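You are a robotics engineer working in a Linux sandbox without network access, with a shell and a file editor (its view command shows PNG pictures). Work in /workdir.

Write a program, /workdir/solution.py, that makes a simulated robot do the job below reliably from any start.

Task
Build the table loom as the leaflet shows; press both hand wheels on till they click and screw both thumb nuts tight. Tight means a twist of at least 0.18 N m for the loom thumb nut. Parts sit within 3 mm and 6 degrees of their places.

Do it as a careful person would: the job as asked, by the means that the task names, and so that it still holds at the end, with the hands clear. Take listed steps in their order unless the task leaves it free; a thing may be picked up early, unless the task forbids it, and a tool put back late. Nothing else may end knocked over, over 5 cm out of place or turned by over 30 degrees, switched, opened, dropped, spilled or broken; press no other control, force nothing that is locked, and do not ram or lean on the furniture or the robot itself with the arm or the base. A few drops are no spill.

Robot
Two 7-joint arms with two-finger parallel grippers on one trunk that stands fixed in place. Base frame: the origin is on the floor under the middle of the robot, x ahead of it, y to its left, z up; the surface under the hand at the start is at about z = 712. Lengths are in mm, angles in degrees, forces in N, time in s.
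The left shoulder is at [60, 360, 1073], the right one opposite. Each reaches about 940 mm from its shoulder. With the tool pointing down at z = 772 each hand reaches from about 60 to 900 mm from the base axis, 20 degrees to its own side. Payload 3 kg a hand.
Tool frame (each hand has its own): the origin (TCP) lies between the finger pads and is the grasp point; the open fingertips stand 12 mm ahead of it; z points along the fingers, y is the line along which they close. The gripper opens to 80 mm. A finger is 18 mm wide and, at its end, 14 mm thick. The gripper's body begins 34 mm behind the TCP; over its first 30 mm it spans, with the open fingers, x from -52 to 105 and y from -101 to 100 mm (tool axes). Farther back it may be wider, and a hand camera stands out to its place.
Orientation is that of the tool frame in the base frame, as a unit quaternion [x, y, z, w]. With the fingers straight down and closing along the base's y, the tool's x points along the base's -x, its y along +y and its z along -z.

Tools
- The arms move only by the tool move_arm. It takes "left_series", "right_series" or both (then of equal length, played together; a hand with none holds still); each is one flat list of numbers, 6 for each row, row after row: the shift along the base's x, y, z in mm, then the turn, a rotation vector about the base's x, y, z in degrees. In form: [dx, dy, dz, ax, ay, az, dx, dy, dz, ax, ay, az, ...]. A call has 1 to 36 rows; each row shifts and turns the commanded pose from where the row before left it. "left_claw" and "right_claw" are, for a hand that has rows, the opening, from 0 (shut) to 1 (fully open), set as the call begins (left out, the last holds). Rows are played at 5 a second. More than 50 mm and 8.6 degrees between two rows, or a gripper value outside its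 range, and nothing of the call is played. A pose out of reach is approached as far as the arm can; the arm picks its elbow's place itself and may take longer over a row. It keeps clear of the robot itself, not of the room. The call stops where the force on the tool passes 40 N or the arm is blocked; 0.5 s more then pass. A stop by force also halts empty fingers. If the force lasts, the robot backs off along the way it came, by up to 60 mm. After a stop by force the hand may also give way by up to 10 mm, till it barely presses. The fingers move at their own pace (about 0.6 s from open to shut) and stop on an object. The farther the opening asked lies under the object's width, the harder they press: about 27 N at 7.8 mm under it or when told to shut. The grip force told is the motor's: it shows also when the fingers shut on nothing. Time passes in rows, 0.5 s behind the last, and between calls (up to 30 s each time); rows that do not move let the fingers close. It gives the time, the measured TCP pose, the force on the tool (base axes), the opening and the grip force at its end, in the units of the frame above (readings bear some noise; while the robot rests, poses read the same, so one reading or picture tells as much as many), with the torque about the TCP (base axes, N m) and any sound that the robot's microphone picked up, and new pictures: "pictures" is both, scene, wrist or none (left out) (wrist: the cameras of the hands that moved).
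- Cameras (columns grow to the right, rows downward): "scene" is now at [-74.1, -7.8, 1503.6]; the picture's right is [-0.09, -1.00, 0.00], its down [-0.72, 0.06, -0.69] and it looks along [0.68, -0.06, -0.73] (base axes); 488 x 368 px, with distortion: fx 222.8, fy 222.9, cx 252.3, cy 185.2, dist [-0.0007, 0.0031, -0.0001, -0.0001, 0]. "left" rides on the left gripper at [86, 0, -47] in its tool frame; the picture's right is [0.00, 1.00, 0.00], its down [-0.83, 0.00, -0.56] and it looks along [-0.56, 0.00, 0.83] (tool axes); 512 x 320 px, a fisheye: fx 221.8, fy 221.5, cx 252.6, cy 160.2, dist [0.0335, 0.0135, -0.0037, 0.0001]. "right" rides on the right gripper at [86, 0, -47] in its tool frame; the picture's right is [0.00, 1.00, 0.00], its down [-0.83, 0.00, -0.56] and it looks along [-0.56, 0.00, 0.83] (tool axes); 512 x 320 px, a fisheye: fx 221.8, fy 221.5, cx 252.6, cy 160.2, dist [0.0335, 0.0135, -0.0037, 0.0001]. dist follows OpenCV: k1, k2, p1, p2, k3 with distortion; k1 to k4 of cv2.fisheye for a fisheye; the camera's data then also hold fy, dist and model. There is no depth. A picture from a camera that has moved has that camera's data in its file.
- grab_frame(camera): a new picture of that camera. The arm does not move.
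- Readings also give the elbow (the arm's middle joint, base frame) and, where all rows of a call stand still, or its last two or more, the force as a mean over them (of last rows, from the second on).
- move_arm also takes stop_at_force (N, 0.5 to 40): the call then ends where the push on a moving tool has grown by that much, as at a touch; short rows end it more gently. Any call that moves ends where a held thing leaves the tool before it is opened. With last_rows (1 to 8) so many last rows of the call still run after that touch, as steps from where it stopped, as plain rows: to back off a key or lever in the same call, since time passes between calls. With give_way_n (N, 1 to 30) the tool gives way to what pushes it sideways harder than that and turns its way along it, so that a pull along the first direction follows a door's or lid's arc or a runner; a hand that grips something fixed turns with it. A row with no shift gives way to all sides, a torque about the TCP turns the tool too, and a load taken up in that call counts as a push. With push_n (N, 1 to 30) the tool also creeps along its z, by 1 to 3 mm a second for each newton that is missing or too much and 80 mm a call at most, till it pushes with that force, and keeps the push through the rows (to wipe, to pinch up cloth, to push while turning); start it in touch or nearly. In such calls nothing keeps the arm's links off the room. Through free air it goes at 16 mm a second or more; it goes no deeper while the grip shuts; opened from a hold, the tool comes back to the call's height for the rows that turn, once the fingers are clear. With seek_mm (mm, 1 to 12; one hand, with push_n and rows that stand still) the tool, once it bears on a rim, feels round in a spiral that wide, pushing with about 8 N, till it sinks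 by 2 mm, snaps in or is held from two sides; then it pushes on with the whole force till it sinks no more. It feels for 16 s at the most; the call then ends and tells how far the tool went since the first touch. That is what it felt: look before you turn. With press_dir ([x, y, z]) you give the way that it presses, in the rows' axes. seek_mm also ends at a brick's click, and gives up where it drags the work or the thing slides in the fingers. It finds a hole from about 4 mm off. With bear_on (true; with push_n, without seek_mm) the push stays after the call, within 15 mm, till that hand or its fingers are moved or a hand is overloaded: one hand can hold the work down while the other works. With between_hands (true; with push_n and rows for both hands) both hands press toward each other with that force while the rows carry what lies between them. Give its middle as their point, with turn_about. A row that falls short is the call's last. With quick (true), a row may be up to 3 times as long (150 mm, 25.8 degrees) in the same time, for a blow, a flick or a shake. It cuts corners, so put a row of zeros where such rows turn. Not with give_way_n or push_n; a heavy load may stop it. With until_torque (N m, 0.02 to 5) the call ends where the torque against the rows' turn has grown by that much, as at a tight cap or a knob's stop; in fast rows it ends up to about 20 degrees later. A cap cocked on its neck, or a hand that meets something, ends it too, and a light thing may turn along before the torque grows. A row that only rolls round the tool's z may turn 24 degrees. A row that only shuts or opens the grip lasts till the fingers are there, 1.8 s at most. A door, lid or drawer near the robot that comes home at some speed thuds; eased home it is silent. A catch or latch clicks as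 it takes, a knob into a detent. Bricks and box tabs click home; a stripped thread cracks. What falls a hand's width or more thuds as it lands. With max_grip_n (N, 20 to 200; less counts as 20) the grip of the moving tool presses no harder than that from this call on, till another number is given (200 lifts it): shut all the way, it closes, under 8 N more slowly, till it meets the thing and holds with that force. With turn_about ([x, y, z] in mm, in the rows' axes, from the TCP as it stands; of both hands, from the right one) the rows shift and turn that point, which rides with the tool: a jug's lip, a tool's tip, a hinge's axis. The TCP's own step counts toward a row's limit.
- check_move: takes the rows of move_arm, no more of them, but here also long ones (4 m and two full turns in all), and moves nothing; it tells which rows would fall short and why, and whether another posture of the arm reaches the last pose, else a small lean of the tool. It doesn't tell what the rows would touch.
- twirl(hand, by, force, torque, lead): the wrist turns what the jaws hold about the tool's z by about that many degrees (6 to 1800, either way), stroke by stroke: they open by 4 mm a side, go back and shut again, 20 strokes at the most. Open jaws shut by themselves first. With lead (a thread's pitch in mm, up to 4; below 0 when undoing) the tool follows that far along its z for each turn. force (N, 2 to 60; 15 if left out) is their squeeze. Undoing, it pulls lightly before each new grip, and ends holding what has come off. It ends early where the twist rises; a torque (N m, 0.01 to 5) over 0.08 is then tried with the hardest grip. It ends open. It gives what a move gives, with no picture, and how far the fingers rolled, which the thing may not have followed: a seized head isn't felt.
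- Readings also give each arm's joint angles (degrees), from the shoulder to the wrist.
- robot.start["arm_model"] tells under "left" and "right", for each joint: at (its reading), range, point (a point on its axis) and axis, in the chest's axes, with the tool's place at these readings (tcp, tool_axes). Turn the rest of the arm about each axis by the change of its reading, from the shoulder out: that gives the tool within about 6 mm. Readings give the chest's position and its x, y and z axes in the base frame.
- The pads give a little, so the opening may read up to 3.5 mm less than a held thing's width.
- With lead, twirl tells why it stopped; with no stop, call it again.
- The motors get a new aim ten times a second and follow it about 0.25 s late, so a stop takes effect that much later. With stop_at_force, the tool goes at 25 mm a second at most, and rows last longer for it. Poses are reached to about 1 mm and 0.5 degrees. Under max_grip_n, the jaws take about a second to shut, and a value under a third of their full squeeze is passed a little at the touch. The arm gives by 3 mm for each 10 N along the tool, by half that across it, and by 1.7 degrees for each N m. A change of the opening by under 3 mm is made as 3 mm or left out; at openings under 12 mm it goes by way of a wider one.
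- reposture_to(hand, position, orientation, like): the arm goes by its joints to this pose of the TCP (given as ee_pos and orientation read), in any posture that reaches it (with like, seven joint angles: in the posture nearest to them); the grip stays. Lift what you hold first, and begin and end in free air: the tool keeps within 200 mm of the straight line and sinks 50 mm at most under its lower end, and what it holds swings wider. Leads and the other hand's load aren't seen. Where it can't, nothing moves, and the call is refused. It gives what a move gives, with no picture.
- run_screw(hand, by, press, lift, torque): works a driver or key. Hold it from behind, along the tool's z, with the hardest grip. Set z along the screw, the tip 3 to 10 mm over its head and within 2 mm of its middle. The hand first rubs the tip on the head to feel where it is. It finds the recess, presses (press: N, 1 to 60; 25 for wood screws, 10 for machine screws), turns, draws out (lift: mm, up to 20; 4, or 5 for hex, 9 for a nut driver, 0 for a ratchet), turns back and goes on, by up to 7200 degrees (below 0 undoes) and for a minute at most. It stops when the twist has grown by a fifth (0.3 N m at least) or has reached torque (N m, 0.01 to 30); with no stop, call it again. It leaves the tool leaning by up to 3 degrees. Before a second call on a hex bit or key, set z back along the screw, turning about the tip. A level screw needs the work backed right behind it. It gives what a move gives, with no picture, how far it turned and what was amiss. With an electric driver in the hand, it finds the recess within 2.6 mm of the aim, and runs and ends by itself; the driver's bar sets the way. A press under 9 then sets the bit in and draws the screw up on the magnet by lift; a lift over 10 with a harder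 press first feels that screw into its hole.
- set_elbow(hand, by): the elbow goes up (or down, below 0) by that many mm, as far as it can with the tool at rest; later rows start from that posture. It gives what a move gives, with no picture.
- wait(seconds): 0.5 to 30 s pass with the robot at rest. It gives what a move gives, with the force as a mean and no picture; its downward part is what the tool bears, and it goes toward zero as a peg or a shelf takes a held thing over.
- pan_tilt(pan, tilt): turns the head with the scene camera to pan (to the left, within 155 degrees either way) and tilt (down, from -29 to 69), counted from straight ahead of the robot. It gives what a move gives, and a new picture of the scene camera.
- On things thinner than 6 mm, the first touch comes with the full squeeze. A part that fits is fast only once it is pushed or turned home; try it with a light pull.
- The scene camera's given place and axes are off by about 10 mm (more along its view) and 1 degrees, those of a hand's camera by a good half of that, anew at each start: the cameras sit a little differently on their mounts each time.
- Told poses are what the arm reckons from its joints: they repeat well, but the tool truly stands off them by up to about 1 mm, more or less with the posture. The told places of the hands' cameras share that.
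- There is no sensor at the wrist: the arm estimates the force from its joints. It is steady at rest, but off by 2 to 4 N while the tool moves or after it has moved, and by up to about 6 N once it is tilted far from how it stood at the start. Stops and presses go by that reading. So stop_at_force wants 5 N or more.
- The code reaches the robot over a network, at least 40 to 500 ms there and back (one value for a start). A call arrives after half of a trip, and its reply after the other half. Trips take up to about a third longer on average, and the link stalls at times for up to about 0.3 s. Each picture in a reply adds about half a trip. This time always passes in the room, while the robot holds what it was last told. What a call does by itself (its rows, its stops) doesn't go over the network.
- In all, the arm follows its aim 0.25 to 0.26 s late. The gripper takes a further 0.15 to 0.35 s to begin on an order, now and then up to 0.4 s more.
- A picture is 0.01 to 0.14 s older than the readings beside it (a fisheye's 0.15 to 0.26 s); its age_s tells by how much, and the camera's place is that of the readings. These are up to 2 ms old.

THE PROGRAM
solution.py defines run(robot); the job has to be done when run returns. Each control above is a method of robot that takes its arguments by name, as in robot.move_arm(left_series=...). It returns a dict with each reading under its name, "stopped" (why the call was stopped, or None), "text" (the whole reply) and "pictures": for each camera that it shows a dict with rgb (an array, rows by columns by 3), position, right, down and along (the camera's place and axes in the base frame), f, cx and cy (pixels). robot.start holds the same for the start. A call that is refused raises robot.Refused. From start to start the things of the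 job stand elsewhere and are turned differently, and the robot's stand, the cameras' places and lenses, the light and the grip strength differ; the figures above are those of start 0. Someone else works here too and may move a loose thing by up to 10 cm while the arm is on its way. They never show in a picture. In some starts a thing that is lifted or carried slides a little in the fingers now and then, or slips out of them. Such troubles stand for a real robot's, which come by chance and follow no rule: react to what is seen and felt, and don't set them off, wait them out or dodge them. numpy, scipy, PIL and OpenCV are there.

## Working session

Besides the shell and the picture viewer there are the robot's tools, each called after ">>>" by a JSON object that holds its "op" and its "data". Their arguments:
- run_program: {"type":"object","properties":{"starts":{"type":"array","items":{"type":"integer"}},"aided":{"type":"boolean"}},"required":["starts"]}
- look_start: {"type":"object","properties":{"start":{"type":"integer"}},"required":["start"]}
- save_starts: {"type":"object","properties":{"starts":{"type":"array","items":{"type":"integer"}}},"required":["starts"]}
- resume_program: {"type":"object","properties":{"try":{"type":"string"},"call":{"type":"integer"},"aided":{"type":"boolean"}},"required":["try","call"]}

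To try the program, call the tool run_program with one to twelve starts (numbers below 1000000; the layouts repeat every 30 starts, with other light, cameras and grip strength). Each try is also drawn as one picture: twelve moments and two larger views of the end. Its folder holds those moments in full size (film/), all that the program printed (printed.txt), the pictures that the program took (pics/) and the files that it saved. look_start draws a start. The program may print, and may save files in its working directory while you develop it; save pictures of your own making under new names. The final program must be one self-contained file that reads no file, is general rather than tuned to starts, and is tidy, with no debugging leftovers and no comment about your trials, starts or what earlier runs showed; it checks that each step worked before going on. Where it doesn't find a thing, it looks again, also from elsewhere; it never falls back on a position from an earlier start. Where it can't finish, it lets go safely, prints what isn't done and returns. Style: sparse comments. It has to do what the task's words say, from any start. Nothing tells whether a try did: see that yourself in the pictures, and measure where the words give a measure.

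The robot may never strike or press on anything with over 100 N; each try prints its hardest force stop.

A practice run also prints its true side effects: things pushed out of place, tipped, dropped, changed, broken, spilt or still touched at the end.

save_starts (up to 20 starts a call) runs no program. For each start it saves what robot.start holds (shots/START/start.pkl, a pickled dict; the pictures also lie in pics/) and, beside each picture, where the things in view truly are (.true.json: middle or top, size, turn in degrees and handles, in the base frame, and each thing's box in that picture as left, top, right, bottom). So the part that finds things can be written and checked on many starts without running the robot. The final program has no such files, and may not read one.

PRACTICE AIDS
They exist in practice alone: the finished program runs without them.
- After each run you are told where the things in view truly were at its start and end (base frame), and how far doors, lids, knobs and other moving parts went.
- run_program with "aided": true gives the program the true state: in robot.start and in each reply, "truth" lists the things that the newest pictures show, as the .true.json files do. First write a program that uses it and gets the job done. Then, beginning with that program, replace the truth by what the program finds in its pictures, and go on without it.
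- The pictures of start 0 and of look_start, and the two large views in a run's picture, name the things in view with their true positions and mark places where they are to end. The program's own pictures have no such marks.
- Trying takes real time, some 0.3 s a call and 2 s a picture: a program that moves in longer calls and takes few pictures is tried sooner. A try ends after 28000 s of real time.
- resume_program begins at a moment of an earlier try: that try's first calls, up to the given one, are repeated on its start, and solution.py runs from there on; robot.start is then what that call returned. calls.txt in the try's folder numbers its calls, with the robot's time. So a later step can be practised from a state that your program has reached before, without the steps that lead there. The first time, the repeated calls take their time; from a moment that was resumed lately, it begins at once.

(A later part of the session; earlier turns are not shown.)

View /workdir/tmp/a.png

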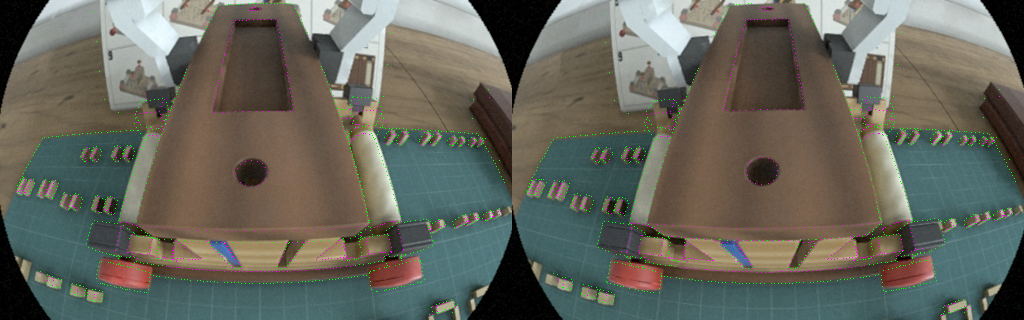

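```bash
cd /workdir && ls && wc -l src/*.py && cat src/a_geom.py src/b_parts.py
```

```text
L
dev
mk.py
pics
runs
shots
solution.py
src
src_015
start0
tab.py
tmp
up.py
  230 src/a_geom.py
   80 src/b_parts.py
  169 src/c_arm.py
  134 src/d_view.py
  159 src/e_fit.py
  132 src/f_find.py
  253 src/g_plan.py
  192 src/h_look.py
  330 src/i_build.py
 1679 total
"""Builds the table loom. Lengths are in mm, angles in degrees, poses are 4 x 4 matrices."""
import itertools
import re

import cv2
import numpy as np
from scipy.ndimage import gaussian_filter1d
from scipy.optimize import least_squares
from scipy.spatial import ConvexHull
from scipy.spatial.transform import Rotation

X, Y, Z = np.eye(3)


# ---------------------------------------------------------------- geometry

def shift(*v):
    T = np.eye(4)
    T[:3, 3] = v[0] if len(v) == 1 else v
    return T


def turn(axis, deg=1.0):
    T = np.eye(4)
    T[:3, :3] = Rotation.from_rotvec(np.radians(deg) * np.asarray(axis, float)).as_matrix()
    return T


def inv(T):
    out = np.eye(4)
    out[:3, :3] = T[:3, :3].T
    out[:3, 3] = -T[:3, :3].T @ T[:3, 3]
    return out


def apply(T, points):
    return np.asarray(points, float) @ T[:3, :3].T + T[:3, 3]


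def small(v):
    """The pose for a shift and a rotation vector."""
    return shift(v[:3]) @ turn(v[3:6])


def rotvec(R):
    return np.degrees(Rotation.from_matrix(R[:3, :3]).as_rotvec())


def step(A, B):
    """Shift and turn, in base axes, that lead from pose A to pose B."""
    return np.r_[B[:3, 3] - A[:3, 3], rotvec(B[:3, :3] @ A[:3, :3].T)]


def stepped(A, v):
    B = turn(v[3:6]) @ A
    B[:3, 3] = A[:3, 3] + v[:3]
    return B


def norm(v):
    return np.linalg.norm(v, axis=-1)


def unit(v):
    return v / (norm(v)[..., None] + 1e-12)


def angle(a, b):
    return np.degrees(np.arccos(np.clip(unit(a) @ unit(b), -1, 1)))


def heading(v):
    return np.degrees(np.arctan2(v[..., 1], v[..., 0]))


def swing(a, b):
    """The shortest turn that takes direction a to direction b."""
    return turn(unit(np.cross(a, b)), angle(a, b))


DOWN = turn(Y, 180)


def tool(position, yaw=0.0, lean=0.0):
    """Fingers down, the camera facing `yaw`, then leant so that the fingers point that way."""
    return shift(position) @ turn(Z, yaw) @ turn(Y, -lean) @ DOWN


def span(r):
    return (-r, r) if np.isscalar(r) else r


def box(x, y, z):
    return np.array(list(itertools.product(span(x), span(y), span(z))), float)


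def lathe(axis, *rings, at=(0, 0, 0), n=24):
    """A convex body of revolution from (height, radius) pairs."""
    a = (np.arange(n) + 0.5) * 2 * np.pi / n
    points = np.vstack([np.c_[np.full(n, h), r * np.cos(a), r * np.sin(a)] for h, r in rings])
    return np.roll(points, axis, 1) + at


def mirrored(pieces, axis):
    return pieces + [p * np.where(np.arange(3) == axis, -1, 1) for p in pieces]


class Boxes:
    """Oriented boxes, for clearance checks."""

    def __init__(self, centre, axes, half):
        self.centre, self.axes, self.half = centre, axes, half

    @staticmethod
    def around(pieces):
        """One box for each piece, but four that make an octagon for a thick round one."""
        rows = []
        for p in pieces:
            centre, half = (p.max(0) + p.min(0)) / 2, (p.max(0) - p.min(0)) / 2
            if len(p) > 40 and half[1] > 10:
                axis = X if np.isclose(half[1], half[2]) else Z
                rows += [(centre, turn(axis, a)[:3, :3], half * (1, 0.42, 1)) for a in range(0, 180, 45)]
            else:
                rows.append((centre, np.eye(3), half))
        return Boxes(*map(np.array, zip(*rows)))

    @staticmethod
    def join(groups):
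        return Boxes(*(np.concatenate([getattr(g, k) for g in groups]) for k in ("centre", "axes", "half")))

    def at(self, T):
        return Boxes(apply(T, self.centre), T[:3, :3] @ self.axes, self.half)

    def gaps(self, other, limit=30.0):
        """For each box a lower bound of its distance to the other group, below 0 where they overlap."""
        reach_a = (np.abs(self.axes) @ self.half[..., None])[..., 0]
        reach_b = (np.abs(other.axes) @ other.half[..., None])[..., 0]
        i, j = np.nonzero(np.abs(self.centre[:, 2, None] - other.centre[:, 2]) - reach_a[:, 2, None] < reach_b[:, 2] + limit)
        for k in (1, 0):
            close = np.abs(self.centre[i, k] - other.centre[j, k]) - reach_a[i, k] - reach_b[j, k] < limit
            i, j = i[close], j[close]
        out = np.full(len(self.centre), limit)
        if len(i):
            A, B = self.axes[i].transpose(0, 2, 1), other.axes[j].transpose(0, 2, 1)
            mixed = np.cross(A[:, :, None], B[:, None]).reshape(-1, 9, 3)
            ways = np.concatenate([A, B, np.where(norm(mixed)[..., None] > 1e-3, unit(mixed), A[:, :1])], 1)
            gap = (np.abs(ways @ (self.centre[i] - other.centre[j])[..., None])
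                   - np.abs(ways @ self.axes[i]) @ self.half[i][..., None]
                   - np.abs(ways @ other.axes[j]) @ other.half[j][..., None])
            np.minimum.at(out, i, gap[..., 0].max(1))
        return out


class Shape:
    """A union of convex pieces, with points along its edges for fitting it to pictures."""

    def __init__(self, pieces, pitch=2.0, marks=()):
        self.pieces, self.pitch = pieces, pitch
        self.boxes = Boxes.around(pieces)
        self.corners = np.vstack(pieces)
        self.middle = (self.corners.min(0) + self.corners.max(0)) / 2
        self.radius = norm(self.corners - self.middle).max()
        self.skins = [np.unique((p + p[:, None]).reshape(-1, 3) / 2, axis=0) if len(p) < 16 else p for p in pieces]
        hulls = [ConvexHull(p) for p in pieces]
        self.planes = [np.unique(h.equations.round(5), axis=0) for h in hulls]
        rows = []
        for k, hull in enumerate(hulls):
            own = []
            for f, g in ((f, g) for f, around in enumerate(hull.neighbors) for g in around if g > f):
                n1, n2 = hull.equations[[f, g], :3]
                if n1 @ n2 < 0.9999:
                    a, b = hull.points[np.intersect1d(hull.simplices[f], hull.simplices[g])]
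                    own += self.sample(a, b, n1, n2, pitch)
            p, _, n1, n2 = np.array(own).transpose(1, 0, 2)
            buried = self.contains(p + 0.2 * n1 - 0.1 * n2, k) | self.contains(p + 0.2 * n2 - 0.1 * n1, k)
            rows += list(itertools.compress(own, ~buried))
        for outline, normal in marks:
            for a, b in zip(outline, np.roll(outline, 1, 0)):
                rows += self.sample(a, b, normal, normal, pitch)
        self.point, self.tangent, self.n1, self.n2 = np.array(rows).transpose(1, 0, 2)
        bend = (self.n1 * self.n2).sum(1)
        self.sharp = (bend < 0.75) | (bend > 0.9999)

    @staticmethod
    def sample(a, b, n1, n2, pitch):
        n = max(1, round(norm(b - a) / pitch))
        return [(a + (b - a) * (i + 0.5) / n, unit(b - a), n1, n2) for i in range(n)]

    def contains(self, points, but=None):
        inside = np.zeros(len(points), bool)
        for k, planes in enumerate(self.planes):
            if k != but:
                inside |= (points @ planes[:, :3].T + planes[:, 3]).max(1) < 0
        return inside

    def hides(self, eye, points, grow=-0.15):
        """Which of the points (in the shape's frame) it hides from the eye."""
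        ray = points - eye
        t = np.clip(ray @ (self.middle - eye) / (ray * ray).sum(1), 0, 1)
        near = np.nonzero(norm(eye + ray * t[:, None] - self.middle) < self.radius + max(grow, 0) + 1)[0]
        hidden = np.zeros(len(points), bool)
        for planes in self.planes if len(near) else ():
            rate = ray[near] @ planes[:, :3].T
            rate[np.abs(rate) < 1e-9] = 1e-9
            t = (grow - planes[:, :3] @ eye - planes[:, 3]) / rate
            enter = np.maximum(np.where(rate < 0, t, 0).max(1), 0)
            hidden[near] |= enter < np.minimum(np.where(rate > 0, t, 1).min(1), 1)
        return hidden


class Thing:
    def __init__(self, kind, pose, shape=None):
        self.kind, self.pose, self.shape = kind, pose, shape or SHAPES[kind]
        self.sure, self.handled = True, False

    @property
    def middle(self):
        return apply(self.pose, self.shape.middle)

    @property
    def boxes(self):
        return self.shape.boxes.at(self.pose)

    def at(self, pose):
        return Thing(self.kind, pose, self.shape)

    def hides(self, eye, points, grow):
        back = inv(self.pose)
        return self.shape.hides(apply(back, eye), apply(back, points), grow)


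# ---------------------------------------------------------------- the kit
# The kit's frame lies in the middle of the loom base's top, x along the beams, away from their stubs.

MAT_Z, TABLE_Z = -14.0, -20.0
MAT_X, MAT_Y = (-205.0, 105.0), (-380.0, 380.0)


def tooth(x0, x1, z0, z1, lead0=2.0, lead1=2.0):
    outline = [(x0, z0), (x1, z0), (x0, z1 - 1.5 * lead0), (x0 + lead0, z1), (x1, z1 - 1.5 * lead1), (x1 - lead1, z1)]
    return np.array([(x, y, z) for x, z in outline for y in (-6, 6)], float)


def flat(outline, z):
    return np.array([(x, y, h) for x, y in outline for h in np.atleast_1d(z)], float)


def oblong(x, y, z):
    return box(x, y, (z,))[[0, 1, 3, 2]]


def boat(quarter):
    half = quarter + [(-x, y) for x, y in quarter[::-1] if x]
    return half + [(x, -y) for x, y in half[::-1] if y]


HEDDLE = Shape([box(66.2, 3, (0, 79)), box(52.4, 4.9, (0, 10.5)), box(52.4, 4.9, (68.7, 79))])
SHAPES = {
    "side": Shape([box(80, 6, (-10, 0)), box(122, 6, (0, 20)), tooth(-12.6, 12.6, 20, 102),
                   lathe(2, (102, 3), (121, 3), (123, 1.5), n=12)]
                  + mirrored([box((19.4, 34), 6, (20, 50)), tooth(19.4, 34, 50, 102, 2, 0), tooth(34, 55.6, 20, 50, 0, 2),
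                              box((55.6, 68.4), 6, (20, 36)), tooth(68.4, 93.6, 20, 50),
                              box((93.6, 106.4), 6, (20, 24)), tooth(106.4, 122, 20, 50, 2, 0)], 0)),
    "beam": Shape([lathe(0, (-43.2, 12.8), (42.2, 12.8)), lathe(0, (-52, 12), (52, 12)),
                   lathe(0, (-72.5, 6), (68, 6)), lathe(0, (-84.5, 2.5), (-82.5, 4.5), (-72, 4.5))]),
    "rod": Shape([lathe(0, (-52, 8), (52, 8)), lathe(0, (-66.3, 6), (66.3, 6))]),
    "blue heddle": HEDDLE,
    "yellow heddle": HEDDLE,
    "key": Shape([box(12.6, 6.6, (-0.6, 13)), box(5.9, 4.9, (-13, -0.6))] + mirrored([box(12.6, (6.6, 9), (-5.4, 13))], 1), 1.3),
    "wheel": Shape([lathe(0, (-7.6, 19.9), (7.6, 19.9), n=32)], 1.5, [(lathe(0, (7.8, 4.7), n=16), X)]),
    "bar": Shape([box(74, 26, 5)], marks=[(oblong(39, 12, 5), Z)]
                 + [(lathe(2, (5, 3.7), at=(x, 0, 0), n=16), Z) for x in (-60, 60)]),
    "nut": Shape([lathe(2, (-2.5, 12.4), (6.5, 12.4), n=48), lathe(2, (-6.5, 6.5), (-2.5, 6.5))], 1.5,
                 [(lathe(2, (6.5 * s, 3.2), n=16), s * Z) for s in (-1, 1)]),
    "shuttle": Shape([flat(boat([(37.5, 0), (30.6, 6.6), (18, 10.4)]), (-8.2, 7.5))], 1.5,
                     [(flat(boat([(17, 2.2), (0, 4.8)]), 8.2), Z)]),
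}


def posts(places, x, y, height):
    return [box(x, y, (MAT_Z + 0.6, MAT_Z + height)) + (a, b, 0) for a, b in places]


def nest_posts(xs, ys, apart, x, y, height):
    return posts([(a, b + s * apart) for a in xs for b in ys for s in (-1, 1)], x, y, height)


BASE = Shape([box(75, 125, (MAT_Z + 0.6, 0))], 3.0, [(oblong((x - 6.4, x + 6.4), 80.4, 0), Z) for x in (-60, 60)])
MAT = Shape([box(MAT_X, MAT_Y, (TABLE_Z, MAT_Z))], 6.0)
TABLE = Shape([box((-228, 600), 1000, (TABLE_Z - 40, TABLE_Z))], 500)
HOLDERS = [Shape(pieces, 2.5) for pieces in (
    nest_posts((-165, -105), (165, 225), 11.4, 5, 4.6, 13),
    nest_posts((-105, 5), (285, 345), 10.1, 12, 3.5, 9),
    nest_posts((-10, 60), (170, 225), 9.1, 8, 3.5, 12),
    nest_posts((-40, 80), (-175, -235), 10.1, 4, 3.5, 20),
    nest_posts((-40, 80), (-295, -345), 10.1, 4, 3.5, 14),
    posts([(x, y) for x in (-148, -122) for y in (-175, -235)], 3.4, 12, 8)
    + nest_posts((-135,), (-175, -235), 17.4, 9, 2.8, 5),
    mirrored(mirrored(posts([(80, 121.7)], 3.5, 11.7, 5) + posts([(68.2, 130)], 8.3, 3.5, 5), 0), 1),
)]

FINGER = Shape([box(9, (0, 14), (-6, 12)),
                np.vstack([box(9, (4, 14), (-6,)), box(10.5, (15, 26), (-24,))]), box(10.5, (0, 26), (-40, -24))], 9)

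NESTS = ([("side", shift(-50, y, -4)) for y in (345, 285)]
         + [("beam", shift(20, y, -1)) for y in (-175, -235)]
         + [("wheel", shift(-135, y, 6)) for y in (-174.5, -234.5)]
         + [("rod", shift(20, y, -6)) for y in (-295, -345)]
         + [("yellow heddle", shift(25, 170, MAT_Z)), ("blue heddle", shift(25, 225, MAT_Z)),
            ("bar", shift(-172, 30, -1) @ turn(Z, 90))])
```

```bash
cd /workdir && cat src/c_arm.py src/d_view.py
```

```text
# ---------------------------------------------------------------- arms

class Trouble(Exception):
    """A step did not work out."""


class Chain:
    """Kinematics of one arm, for judging which poses it reaches with ease."""

    def __init__(self, model, chest):
        self.at = np.array(model["at"])
        self.low, self.high = np.array(model["range"]).T
        self.point = apply(chest, model["point"])
        self.axis = unit(np.array(model["axis"]) @ chest[:3, :3].T)
        tip = shift(model["tcp"])
        tip[:3, :3] = Rotation.from_matrix(np.array(model["tool_axes"]).T).as_matrix()
        self.tip = chest @ tip
        self.sense = np.sign(self.axis[0, 2])

    def forward(self, q):
        R, p = np.tile(np.eye(3), (len(q), 1, 1)), np.zeros((len(q), 3))
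        points, axes = [], []
        for point, axis, a in zip(self.point, self.axis, np.radians(q - self.at).T):
            points.append(R @ point + p)
            axes.append(R @ axis)
            K = np.cross(np.eye(3), axis)
            R = R @ (np.eye(3) + np.sin(a)[:, None, None] * K + (1 - np.cos(a))[:, None, None] * (K @ K))
            p = points[-1] - R @ point
        tcp = R @ self.tip[:3, 3] + p
        points, axes = np.stack(points, 1), np.stack(axes, 1)
        return R @ self.tip[:3, :3], tcp, points, axes

    def split(self, T):
        """Tool poses as their lean from the vertical, their yaw within the wrist's travel, and the wrist's roll."""
        z = T[..., :3, 2]
        lean = unit(np.cross(-Z, z)) * np.arccos(np.clip(-z[..., 2:], -1, 1))
        bearing = heading(T[..., :3, 3] - self.point[0])
        roll = self.sense * (bearing - heading(Rotation.from_rotvec(-lean).apply(-T[..., :3, 0])))
        middle = (self.low[6] + self.high[6]) / 2
        roll = (roll - middle + 180) % 360 - 180 + middle
        return np.degrees(lean), bearing - self.sense * roll, roll

    def solve(self, poses):
        """Joint angles for each pose, and how many degrees they keep from any limit (below 0: out of reach)."""
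        poses = np.array(poses)
        q = np.tile([0.0, 30, 0, 105, 0, 45, 0], (len(poses), 1))
        q[:, 0], q[:, 6] = self.sense * heading(poses[:, :3, 3] - self.point[0]), self.split(poses)[2]
        rest = q.copy()
        for k in range(24):
            R, p, points, axes = self.forward(q)
            J = np.concatenate([np.cross(axes, p[:, None] - points) / 300, axes], 2).transpose(0, 2, 1)
            miss = np.c_[(poses[:, :3, 3] - p) / 300,
                         Rotation.from_matrix(poses[:, :3, :3] @ R.transpose(0, 2, 1)).as_rotvec()]
            ease = 0.5 * (np.clip(q, self.low + 18, self.high - 18) - q) + (rest - q) * [0, 0, .08, 0, .08, 0, 0]
            ease = np.radians(ease)[..., None] * (k < 17)
            Jt = J.transpose(0, 2, 1)
            dq = np.degrees(ease + Jt @ np.linalg.solve(J @ Jt + 0.002 * np.eye(6), miss[..., None] - J @ ease))[..., 0]
            q = np.clip(q + dq / np.maximum(1, np.abs(dq).max(1, keepdims=True) / 20), self.low, self.high)
            q[:, 3] = np.maximum(q[:, 3], STRAIGHT_ELBOW)
        room = np.minimum(q - self.low, self.high - q)
        room[:, 3] = np.minimum(room[:, 3], (q[:, 3] - STRAIGHT_ELBOW) / 2)
        return q, np.where(norm(miss) < 0.005, room.min(1), -1.0)

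    def balls(self, poses):
        """For each pose, balls (middle and radius) that cover the forearm and the hand."""
        _, _, points, axes = self.forward(self.solve(poses)[0])
        wrist, along, across = points[:, 4], axes[:, 4], axes[:, 5]
        balls = [(wrist + d * along, 60) for d in range(0, 351, 70)]
        balls += [(wrist + d * along + s * across, 50) for d in (0, 80, 160) for s in (-60, 60)]
        balls += [((poses @ (x, y, z, 1))[:, :3], r) for x, y, z, r in
                  [(0, 0, -130, 55), (0, 0, -190, 55), (0, 0, -250, 55), (0, -70, -70, 40), (0, 0, -70, 40),
                   (0, 70, -70, 40), (85, 0, -65, 25), (0, 0, -10, 25)]]
        return np.stack([np.c_[middle, np.full(len(poses), r)] for middle, r in balls], 1)


STRAIGHT_ELBOW = 27.0
TOUCH = 8.0


class Arm:
    def __init__(self, link, name):
        self.link, self.name = link, name
        chest = shift(link.state["chest position"])
        chest[:3, :3] = np.array(link.state["chest axes"]).T
        self.chain = Chain(link.state["arm_model"][name], chest)
        self.aim = self.pose
        self.side = np.sign(self.chain.point[0, 1])
        self.home = tool(self.chain.point[0] + (360, 180 * self.side, -73))
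        self.offset, self.cast = np.eye(4), np.zeros(3)
        self.load = self.hold = self.first_hold = self.gripped = self.origin = None

    def reading(self, key):
        return np.array(self.link.state[f"{self.name}_{key}"], float)

    @property
    def pose(self):
        T = shift(self.reading("ee_pos"))
        T[:3, :3] = Rotation.from_quat(self.reading("orientation")).as_matrix()
        return T

    @property
    def width(self):
        return float(self.reading("width"))

    @property
    def force(self):
        return self.reading("wrist_force")

    def play(self, poses, opening=None, **options):
        """Leads the aim through the poses; gives why it stopped, if it did."""
        if opening is not None:
            options[f"{self.name}_claw"] = float(np.clip(opening / 80, 0, 1))
        for k in range(0, len(poses), 36):
            leg = poses[k:k + 36]
            rows = [step(a, b) for a, b in zip([self.aim] + leg, leg)]
            options[f"{self.name}_series"] = [round(float(v), 4) for v in np.ravel(rows)]
            reply = self.link.call("move_arm", **options)
            self.aim = leg[-1]
            if reply["stopped"] or "out of reach" in reply["text"]:
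                self.aim = self.pose
                return reply["stopped"]
        return None

    def line(self, A, B, pace=45.0):
        (lean_a, yaw_a, _), (lean_b, yaw_b, _) = self.chain.split(A), self.chain.split(B)
        sweep = norm(lean_b - lean_a) + abs(yaw_b - yaw_a)
        n = max(1, int(np.ceil(max(norm(B[:3, 3] - A[:3, 3]) / pace, sweep / 8.4))))
        return [shift(A[:3, 3] + t * (B - A)[:3, 3]) @ turn(lean_a + t * (lean_b - lean_a))
                @ turn(Z, yaw_a + t * (yaw_b - yaw_a)) @ DOWN for t in np.arange(1, n + 1) / n]

    def go(self, *goals, pace=45.0, rest=0, **options):
        poses = [T for A, B in zip((self.aim,) + goals, goals) for T in self.line(A, B, pace)]
        return self.play(poses + poses[-1:] * rest, **options)

    def feel(self, goal, pace=4.0, force=TOUCH):
        """Goes straight to the goal, but stops at a touch; gives whether it did."""
        start, way = self.aim, unit(step(self.aim, goal)[:3])
        stopped = self.go(goal, pace=pace, stop_at_force=force)
        if stopped and "on the row's line" in self.link.state["text"]:
            self.aim = shift(way * (step(start, self.pose)[:3] @ way)) @ start
        return bool(stopped)

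    def misses(self, goal):
        miss = step(self.pose, goal)
        return norm(miss[:3]) > 5 or norm(miss[3:]) > 3

    def snap(self):
        picture = self.link.call("grab_frame", camera=self.name)["pictures"][self.name]
        return View(picture, self.offset, self.cast, fingers(self.pose, self.width))

    def grip(self, opening, **options):
        self.play([self.aim], opening, **options)
        return self.width


class Link:
    """The robot, with its newest readings."""

    def __init__(self, robot):
        self.robot = robot
        self.state, self.clicks = dict(robot.start), 0

    def call(self, control, **arguments):
        reply = getattr(self.robot, control)(**arguments)
        self.state.update(reply)
        self.clicks += bool(re.search("heard:.*(snap|click)", reply.get("text", "")))
        return reply


# ---------------------------------------------------------------- pictures

# Each colour: its tints, how far they stray, and its least and most brightness, with the mat as the standard.
MAT_TINTS = np.array([0.37, -0.02, 4.0])
PALETTE = {
    "green": (0.36, -0.05, 0.10, 0.10, 0, 9),
    "wood": (-0.26, -0.37, 0.11, 0.12, 0, 9),
    "dark": (0.0, -0.01, 0.09, 0.08, 0, 4.5),
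    "white": (-0.02, -0.04, 0.09, 0.08, 4.5, 9),
    "cream": (-0.06, -0.17, 0.06, 0.06, 4.3, 9),
    "blue": (0.5, 0.5, 0.18, 0.14, 0, 9),
    "yellow": (-0.21, -1.45, 0.10, 0.25, 0, 9),
    "brass": (-0.23, -0.88, 0.11, 0.18, 0, 9),
    "red": (-0.95, -0.16, 0.2, 0.12, 0, 9),
    "purple": (-0.55, 0.5, 0.22, 0.2, 0, 9),
    "maroon": (-0.4, -0.06, 0.15, 0.08, 0, 4.3),
}
COLOURS = {"mat": ("green",), "key": ("dark",), "nut": ("brass", "yellow"), "wheel": ("red",),
           "blue heddle": ("blue",), "yellow heddle": ("brass", "yellow"), "beam": ("cream", "wood"),
           "shuttle": ("wood", "purple", "cream"), "bar": ("wood", "maroon")}


class View:
    """A picture with its camera. `offset` corrects the camera's told place on its mount, `cast` its colours."""

    def __init__(self, picture, offset=np.eye(4), cast=np.zeros(3), fingers=()):
        self.image, self.cast, self.masks = np.array(picture["rgb"], np.float32), cast, {}
        self.told = shift(picture["position"])
        self.told[:3, :3] = Rotation.from_matrix(np.array([picture[k] for k in ("right", "down", "along")]).T).as_matrix()
        self.pose = self.told @ offset
        self.focal = np.array([picture["f"], picture.get("fy", picture["f"])])
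        self.centre = np.array([picture["cx"], picture["cy"]]) - 0.5
        self.fisheye = np.r_[picture["dist"][::-1], 1] if "fisheye" in str(picture.get("model")) else None
        self.fingers = list(fingers)

    @property
    def eye(self):
        return self.pose[:3, 3]

    def project(self, points):
        q = (points - self.eye) @ self.pose[:3, :3]
        r = np.hypot(q[..., 0], q[..., 1]) + 1e-9
        t = np.arctan2(r, q[..., 2])
        d = np.tan(np.minimum(t, 1.4)) if self.fisheye is None else t * np.polyval(self.fisheye, np.minimum(t * t, 2.5))
        return q[..., :2] * (d / r)[..., None] * self.focal + self.centre

    def frames(self, pixels, rim=3):
        inside = ((pixels > rim) & (pixels < np.array(self.image.shape[1::-1]) - 1 - rim)).all(-1)
        return inside if self.fisheye is None else inside & (norm(pixels - self.centre) < 250 - rim)

    def mask(self, *colours):
        """For each pixel, how likely it is of one of these colours."""
        if colours not in self.masks:
            u, v, w = np.moveaxis(tints(self.image) - self.cast.astype(np.float32), 2, 0)
            odds = {name: (1 + ((u - u0) / du) ** 2 / 6 + ((v - v0) / dv) ** 2 / 6
                           + 8 * (w - np.clip(w, low, high)) ** 2) ** -5 / (du * dv) ** 0.5
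                    for name, (u0, v0, du, dv, low, high) in PALETTE.items()}
            self.masks[colours] = sum(odds[name] for name in colours) / sum(odds.values())
        return self.masks[colours]

    def depths(self, things):
        """For each pixel roughly how far away the nearest of the things is."""
        depth = np.full(self.image.shape[:2], FAR, np.float32)
        pieces = [apply(t.pose, p) for t in things for p in t.shape.skins]
        for distance, piece in sorted(((norm(p - self.eye).min(), p) for p in pieces), key=lambda a: -a[0]):
            piece = piece[(piece - self.eye) @ self.pose[:3, 2] > 0]
            if len(piece) > 2:
                outline = cv2.convexHull((8 * self.project(piece)).astype(np.int32))
                cv2.fillConvexPoly(depth, outline, distance, shift=3)
        return depth

    def sees(self, points, things):
        """The pixels of a lattice of points, and which of the points are in plain sight."""
        pixels = self.project(points)
        front = sample(cv2.erode(self.depths(things + self.fingers), np.ones((5, 5))), pixels, cv2.INTER_NEAREST)
        return pixels, self.frames(pixels) & (norm(points - self.eye) < front)


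FAR = 1e4


def sample(image, pixels, how=cv2.INTER_LINEAR):
    return cv2.remap(image, pixels.astype(np.float32), None, how, borderMode=cv2.BORDER_REPLICATE)


def tints(image):
    """Per pixel the logarithms of green over red, of blue over green and of brightness."""
    r, g, b = np.moveaxis(np.log(cv2.GaussianBlur(image, (0, 0), 0.8) + 4), 2, 0)
    return np.dstack([g - r, b - g, (r + g + b) / 3])


def colour_cast(views):
    t = np.vstack([tints(view.image)[::3, ::3].reshape(-1, 3) for view in views])
    green = (t[:, 0] > 0.18) & (t[:, 0] - t[:, 1] > 0.25) & (t[:, 1] > -0.3) & (t[:, 2] > 2.5)
    return np.median(t[green], 0) - MAT_TINTS


def lattice(xs, ys, z):
    return np.stack(np.broadcast_arrays(xs[:, None], ys[None, :], z), -1).astype(float)


def find_mat(views, table_z):
    """The kit's rough frame from the green mat with the brown base on it, and how well that fits (0 to 1)."""
    cell = 6.0
    floor = lattice(np.arange(-200, 1500, cell), np.arange(-1100, 1100, cell), table_z + MAT_Z - TABLE_Z)
    green, brown = np.zeros((2,) + floor.shape[:2], bool)
    for view in views:
        pixels = view.project(floor)
        u, v, _ = np.moveaxis(sample(tints(view.image), pixels), 2, 0)
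        green |= view.frames(pixels) & (u > 0.2) & (u - v > 0.2) & (v > -0.35)
        brown |= view.frames(pixels) & (u < -0.1)
    evidence = np.where(green, 1, -1.0 * brown).astype(np.float32)
    around = np.arange(-480, 481, cell)
    best = []
    for yaw in range(-60, 61, 2):
        x, y, _ = np.moveaxis(apply(turn(Z, -yaw), lattice(around, around, 0)), 2, 0)
        out = np.maximum(np.maximum(MAT_X[0] - x, x - MAT_X[1]), np.abs(y) - MAT_Y[1])
        pattern = np.where((out < 0) & ((np.abs(x) > 75) | (np.abs(y) > 125)), 1, -1.0 * (out < 40)).astype(np.float32)
        score = cv2.matchTemplate(evidence, pattern, cv2.TM_CCORR) / np.abs(pattern).sum()
        i, j = np.array(np.unravel_index(score.argmax(), score.shape)) + len(around) // 2
        best.append((score.max(), yaw, i, j))
    score, yaw, i, j = max(best)
    return shift(floor[i, j] - MAT_Z * Z) @ turn(Z, yaw), score


EYE = np.array([86.0, 0.0, -47.0])
GAZE = 28.0


def facing(target, yaw, tilt, distance):
    """The tool pose whose camera sees the target clear of the fingers, `tilt` off the vertical."""
    T = tool(target, yaw, tilt - GAZE)
    return T @ shift(-EYE - distance * apply(turn(Y, -GAZE), Z))
```

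```bash
cd /workdir && cat src/g_plan.py
```

```text
# ---------------------------------------------------------------- planning

class Seat:
    """A part's place in the kit's frame; `entry` leads from there to where the part is still free."""

    def __init__(self, kind, pose, entry, turns=(np.eye(4), turn(Z, 180))):
        self.kind, self.pose, self.entry, self.turns = kind, pose, entry, turns
        self.part, self.done, self.fast, self.clicks = None, False, False, 0

    def __str__(self):
        x, y = self.pose[:2, 3].tolist()
        words = ["near" * (-70 < x < 0), "far" * (x > 0), "left" * (y > 20), "right" * (y < -20), self.kind]
        return " ".join(filter(None, words))


def leaflet():
    across = turn(Z, 90)
    return ([Seat("side", shift(x, 0, 0) @ across, 17 * Z) for x in (-60, 60)]
            + [Seat("beam", shift(0, y, 30), 36 * Z, [np.eye(4)]) for y in (100, -100)]
            + [Seat("key", shift(x, y, 51) @ across, 19 * Z) for y in (100, -100) for x in (60, -60)]
            + [Seat("wheel", shift(-83, y, 30), -17 * X, [turn(X, a) for a in range(-30, 31, 15)]) for y in (100, -100)]
            + [Seat("rod", shift(0, y, 42), 22 * Z) for y in (62, -62)]
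            + [Seat("blue heddle", shift(0, 16, 20), 88 * Z), Seat("yellow heddle", shift(0, -16, 20), 88 * Z),
               Seat("bar", shift(0, 0, 107), 27 * Z)]
            + [Seat("nut", shift(x, 0, 124.5), 11 * Z, [turn(Z, a) for a in range(0, 360, 90)]) for x in (60, -60)]
            + [Seat("shuttle", shift(0, 0, 116.5), 11 * Z)])


def grasps(*families):
    """Tool poses in a part's frame, the widths gripped and their costs."""
    rows = [(frame @ tool((0, 0, 0), yaw, lean) @ shift(x, 0, -back), width,
             cost + (back - backs[0]) ** 2 / 40 + abs(x) / 5)
            for frame, width, leans, backs, asides, cost in families
            for yaw, lean, back, x in itertools.product((0, 180), leans, backs, asides)]
    return [np.array(column) for column in zip(*rows)]


SLIGHT, ROUND = range(-30, 31, 10), range(-180, 180, 15)
GRASPS = {
    "side": grasps((shift(0, 0, 92), 12, SLIGHT[1:-1], [0, 3], [0], 0)),
    "beam": grasps(*[(shift(x, 0, 0), 25, SLIGHT, [3, 6], [0], abs(x) / 20) for x in (0, -25, 25)]),
    "rod": grasps(*[(shift(x, 0, 0) @ turn(X, roll), 15.5, SLIGHT, [6, 7.5, 9], [0], abs(roll) / 15 + abs(x) / 20)
                    for roll in (0, -5, 5, -9, 9) for x in (0, -25, 25)]),
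    "blue heddle": grasps((shift(0, 0, 76), 9.4, SLIGHT[1:-1], [0, 3, 6], [0], 0)),
    "key": grasps((shift(0, 0, 5), 18.4, ROUND, [2, 5, 8], [0], 0),
                  (shift(0, 0, 6) @ turn(Z, 90), 26, ROUND, [2, 5, 8, 11], [0], 0.3),
                  (turn(X, 90), 26, ROUND, [3, 6, 9], [0], 0.8)),
    "wheel": grasps((np.eye(4), 39, ROUND, [2, 5, 8], [0], 0)),
    "bar": grasps(*[(shift(x, 0, 0), 52, SLIGHT, [3, 6, 9], [0], abs(x) / 15) for x in (0, -25, 25)]),
    "nut": grasps(*[(shift(0, 0, 2) @ turn(Z, yaw), 24, leans, backs, asides, 0) for yaw in range(0, 180, 20)
                    for leans, backs, asides in ((ROUND, [5, 8, 11], [0]), (ROUND[10:15], [8, 11], [-4, 4]))]),
    "shuttle": grasps(*[(shift(x, 0, 0), 22, ROUND[8:17], [6, 9, 12], [0], abs(x) / 12) for x in (0, -12, 12)],
                      (turn(X, 90), 16.5, ROUND, [4, 8], [0], 0.5), (turn(X, 180), 22, SLIGHT, [6, 9], [0], 0)),
}
GRASPS["yellow heddle"] = GRASPS["blue heddle"]
# By how much the closing fingers may roll and turn a thing on the ground.
SKEWS = {"key": ([0, -10, 10], [0, -12, 12, -24, 24]), "nut": ([0, -8, 8, -15, 15], [0]),
         "shuttle": ([0, -10, 10, -20, 20], [0, -20, 20, -38, 38, -50, 50]),
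         "beam": ([0, -12, 12], [0, -20, 20]), "rod": ([0], [0, -20, 20]), "bar": ([0, -10, 10], [0])}

HAND = Boxes.around(mirrored([box(9, (0, 14), (-6, 12)), box(10, (1, 20), (-15, -6)), box(10.5, (1, 26), (-35, -15))], 1)
                    + [box(22, 103, (-48, -33)), box(28, 103, (-60, -48)), box(34, 104, (-110, -60)),
                       box((-54, -28), 17, (-80, -43)), box((70, 107), 17, (-80, -41)), box((30, 102), 17, (-125, -65)),
                       box(52, 52, (-260, -110)), box(95, 95, (-400, -230))])
JAWS = np.array([Y] * 3 + [-Y] * 3 + [0 * Y] * 8) / 2


def clearance(boxes, poses, obstacles, openings=None):
    """For each pose how far the boxes keep from the obstacles."""
    poses, gaps = np.array(poses), [np.zeros(0)]
    centres = boxes.centre + np.zeros((len(poses), 1, 1))
    if openings is not None:
        centres = centres + JAWS * np.reshape(openings, (-1, 1, 1))
    for k in range(0, len(poses), 60):
        R, p = poses[k:k + 60, :3, :3], poses[k:k + 60, None, :3, 3]
        group = Boxes((centres[k:k + 60] @ R.transpose(0, 2, 1) + p).reshape(-1, 3),
                      (R[:, None] @ boxes.axes).reshape(-1, 3, 3), np.tile(boxes.half, (len(R), 1)))
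        gaps.append(group.gaps(obstacles, 16.0).reshape(len(R), -1).min(1))
    return np.concatenate(gaps)


def leaning(poses):
    return np.degrees(np.arccos(np.clip(-poses[..., 2, 2], -1, 1)))


def squared(reach, hold):
    """The tool's pose in a thing's frame once the pads have turned and pushed the thing onto the hold's closing line."""
    T = shift(hold[:3, 3]) @ swing(reach[:3, 1], hold[:3, 1]) @ shift(-hold[:3, 3]) @ reach
    return T @ shift(0, (hold - T)[:3, 3] @ hold[:3, 1], 0)


class Move:
    """One pick and place: `reach` and `hold` are tool poses in the thing's frame before and after the fingers shut."""

    def __init__(self, cost, arm, reach, hold, width, opening, goal, seat):
        self.cost, self.arm, self.reach, self.hold = cost, arm, reach, hold
        self.width, self.opening, self.goal, self.seat = width, opening, goal, seat


class Scene:
    """What is known to stand where, and what the arms can do among it."""

    def __init__(self, kit, arms):
        self.kit, self.arms, self.seats = kit, arms, leaflet()
        self.mat, self.base = Thing("mat", kit, MAT), Thing("base", kit, BASE)
        self.holders = [Thing("holder", kit, shape) for shape in HOLDERS]
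        self.parts = [Thing(kind, kit @ pose) for kind, pose in NESTS]
        self.room = [Thing("table", kit, TABLE)]
        self.failures, self.lost = [], []

    def move_kit(self, move):
        self.kit = move @ self.kit
        for thing in [self.mat, self.base] + self.standing():
            thing.pose = move @ thing.pose

    def standing(self, but=None):
        held = [arm.load for arm in self.arms]
        return self.holders + [t for t in self.parts if t is not but and t not in held]

    def screens(self, but=None):
        return [self.base] + self.standing(but) + self.room[1:]

    def obstacles(self, but=None, until=None):
        """Boxes around everything, with the loom built up to a seat if one is given."""
        coming = self.seats[:self.seats.index(until)] if until else []
        ghosts = [Thing(s.kind, self.kit @ s.pose) for s in coming if not s.part and s.kind != until.kind]
        return Boxes.join([t.boxes for t in [self.mat, self.room[0]] + self.screens(but) + ghosts])

    def strain(self, poses, openings, obstacles, least=0.5):
        """For each arm and tool pose how awkward it is; infinite where it can't be had."""
        openings = np.broadcast_to(openings, len(poses))
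        cost = np.full((len(self.arms), len(poses)), np.inf)
        i = np.nonzero((leaning(poses) < 66) & (openings < 80.1))[0]
        gap = np.full(len(i), np.inf)
        for lift in (0, 35):
            gap = np.minimum(gap, clearance(HAND, shift(0, 0, lift) @ poses[i], obstacles, openings[i]))
            i, gap = i[gap > least], gap[gap > least]
        for k, arm in enumerate(self.arms if len(i) else []):
            margin = arm.chain.solve(poses[i])[1]
            ease = (leaning(poses[i]) / 45) ** 2 + 3 / (gap + 0.5) + 5 / (np.abs(margin) + 1)
            for pose in [pose for who, pose in self.failures if who is arm]:
                apart = ((poses[i] - pose) ** 2 * (1, 1, 1, 1e-4)).sum((1, 2))
                ease += 3 * np.exp(-apart / 0.3)
            cost[k, i] = np.where(margin > 1.5, ease, np.inf)
        return cost

    def pickups(self, thing, until=None):
        """For each arm and grasp the least cost of taking the thing, with the reach and the opening for that."""
        holds, widths, costs = GRASPS[thing.kind]
        obstacles, plain = self.obstacles(thing, until), shift(-thing.middle) @ thing.pose @ holds
        across = unit(np.cross(plain[:, :3, 1], Z))
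        cost = np.full((len(self.arms), len(holds)), np.inf)
        reach, opening = np.zeros(cost.shape + (4, 4)), np.zeros(cost.shape)
        for roll, skew, play in itertools.product(*SKEWS.get(thing.kind, ([0], [0])), (16, 7)):
            poses = plain.copy()
            poses[:, :3] = Rotation.from_rotvec(np.radians(roll) * across).as_matrix() @ plain[:, :3]
            poses = shift(thing.middle) @ turn(Z, skew) @ poses
            slant = np.radians(np.hypot(roll, skew))
            breadth = (widths + 18 * np.sin(slant)) / np.cos(slant) + play
            extra = costs + abs(skew) / 18 + abs(roll) / 10 + (16 - play) / 12
            i = np.nonzero(extra + (leaning(poses) / 45) ** 2 < np.minimum(cost.min() + 2.2, cost.min(0) - 0.3))[0]
            total = np.full(cost.shape, np.inf)
            total[:, i] = self.strain(poses[i], breadth[i], obstacles) + extra[i]
            k, g = np.nonzero(total < cost)
            cost[k, g], reach[k, g], opening[k, g] = total[k, g], inv(thing.pose) @ poses[g], breadth[g]
        return cost, reach, opening

    def free_places(self, thing):
        """Roomy places on the mat that the loom won't crowd, the handiest first."""
        places = lattice(np.arange(-170, 41, 15), np.arange(-325, 326, 15), MAT_Z).reshape(-1, 3)
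        places = places[(places[:, 0] < -140) | (np.abs(places[:, 1]) > 220)]
        posts = Boxes.around([box(1, 1, (0, 40)) + p for p in places]).at(self.kit)
        room = posts.gaps(Boxes.join([t.boxes for t in self.screens(thing)]), 42.0)
        merit, chosen = room - np.abs(apply(self.kit, places)[:, 1] + 100) / 30 - places[:, 0] / 30, []
        for i in np.argsort(-merit):
            if all(norm(places[i] - p) > 120 for p in chosen):
                chosen.append(places[i])
        return chosen[:4]

    def stopovers(self, thing, place, up):
        """Poses in the kit's frame that set the thing down at a free place."""
        poses = [turn(Z, yaw) @ upright(up) for yaw in range(0, 360, 30)]
        poses = np.array([shift(place - Z * apply(T, thing.shape.corners)[:, 2].min()) @ T for T in poses])
        gaps = clearance(thing.shape.boxes, self.kit @ poses, Boxes.join([t.boxes for t in self.screens(thing)]))
        return poses[gaps > 8]

    def plan(self, thing, seats, aside=False):
        """The first move on the thing's cheapest way to one of the seats; with `aside`, on a way with a stopover."""
        (cost, reach, opening), (holds, widths, costs) = self.pickups(thing), GRASPS[thing.kind]
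        obstacles, moves = self.obstacles(thing, seats[0]), []

        def offer(goal, seat, rest):
            k, g = np.unravel_index((cost + rest).argmin(), cost.shape)
            if np.isfinite(cost[k, g] + rest[k, g]) and not (aside and seat):
                moves.append(Move(cost[k, g] + rest[k, g], self.arms[k], reach[k, g], holds[g], widths[g], opening[k, g],
                                  goal, seat))
            return rest

        onward = np.min([offer(s.pose @ T, s, self.strain(self.kit @ s.pose @ T @ holds, widths + RELEASE, obstacles))
                         for s in seats for T in s.turns], 0)
        lying = max(np.vstack([np.eye(3), -np.eye(3)]), key=lambda up: up @ thing.pose[2, :3])
        ups = [Z] + ([] if lying[2] > 0 else [X, Y] if lying[2] < 0 else [lying])
        detour = 1.5 + 2 * thing.handled
        for place, (level, up) in itertools.product(self.free_places(thing), enumerate(ups)):
            if all(m.cost > cost.min() + (detour + 3.5) * (1 + level) for m in moves) and np.isfinite(cost.min()):
                for goal in self.stopovers(thing, place, up):
                    there = self.strain(self.kit @ goal @ holds, widths + 14, obstacles)
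                    onward = np.minimum(onward, offer(goal, None, there + detour + (there + costs + onward).min()))
        return min(moves, key=lambda m: m.cost, default=None)

    def viewpoints(self, thing, taken, distances):
        """Arms and tool poses for a look at the thing from a new side, the best first."""
        choices = list(itertools.product(range(-180, 180, 30), (8, 30, 50), distances))
        poses = np.array([facing(thing.middle, *c) for c in choices])
        cost = self.strain(poses, 80.0, self.obstacles(), 12)
        probes = thing.middle + np.vstack([np.eye(3), -np.eye(3)[:2]]) * min(thing.shape.radius * 0.6, 12)
        screens = [t for t in self.screens(thing) if norm(t.middle - thing.middle) < t.shape.radius + 150]
        for j in np.nonzero(np.isfinite(cost).any(0))[0]:
            eye = apply(poses[j], EYE)
            hidden = np.any([t.hides(eye, probes, 0) for t in screens] + [np.zeros(5, bool)], 0).mean()
            new = min([angle(eye - thing.middle, view.eye - thing.middle) for view in taken] + [55])
            cost[:, j] += 5 * hidden - new / 16 + choices[j][2] / 70
            cost[:, j] += [norm(step(arm.aim, poses[j]) * (1, 1, 1, 3, 3, 3)) / 700 for arm in self.arms]
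        order = np.dstack(np.unravel_index(np.argsort(cost, None), cost.shape))[0]
        return [(self.arms[k], poses[j]) for k, j in order if np.isfinite(cost[k, j])]

    def press_postures(self, wheel):
        """Ways for one hand to hold the far side by its post while the other's fingertips touch the wheel."""
        obstacles = self.obstacles(self.seats[1].part)
        holds = np.array([self.kit @ tool((60, 0, 93), yaw, lean) for yaw in (90, -90) for lean in range(-30, 31, 10)])
        face, presses = apply(inv(self.kit), wheel.middle) - 8 * X, []
        for roll, lean, yaw in itertools.product(range(-45, 46, 15), (15, 30, 45), range(-180, 180, 15)):
            T = turn(X, roll) @ turn(Y, -lean) @ tool((0, 0, 0), yaw)
            tips = apply(T, box(9, 14, (12,)))
            weight = np.exp(2 * (tips[:, 0] - tips[:, 0].max()))
            presses.append(self.kit @ shift(face - (tips[:, 0].max(), *(weight @ tips / weight.sum())[1:])) @ T)
        presses = np.array(presses)
        hold_cost = self.strain(holds, 30.0, obstacles)
        press_cost = self.strain(shift(-6 * self.kit[:3, 0]) @ presses, 0.0, obstacles, 4.5) - (leaning(presses) / 55) ** 2
        ways = []
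        for h, p in ((0, 1), (1, 0)):
            i, j = np.nonzero(np.isfinite(hold_cost[h]))[0], np.nonzero(np.isfinite(press_cost[p]))[0]
            if len(i) and len(j):
                a, b = self.arms[h].chain.balls(holds[i]), self.arms[p].chain.balls(presses[j])
                for m, own in zip(i, a):
                    apart = (norm(own[:, None, :3] - b[:, None, :, :3]) - own[:, None, 3] - b[:, None, :, 3]).min((1, 2))
                    cost = hold_cost[h, m] + press_cost[p, j] + np.maximum(70 - apart, 0) ** 2 / 800
                    ways += [(cost[n], self.arms[h], holds[m], self.arms[p], presses[j[n]]) for n in np.argsort(cost)[:2]]
        return [way[1:] for way in sorted(ways, key=lambda w: w[0])]


RELEASE = 7.0
```

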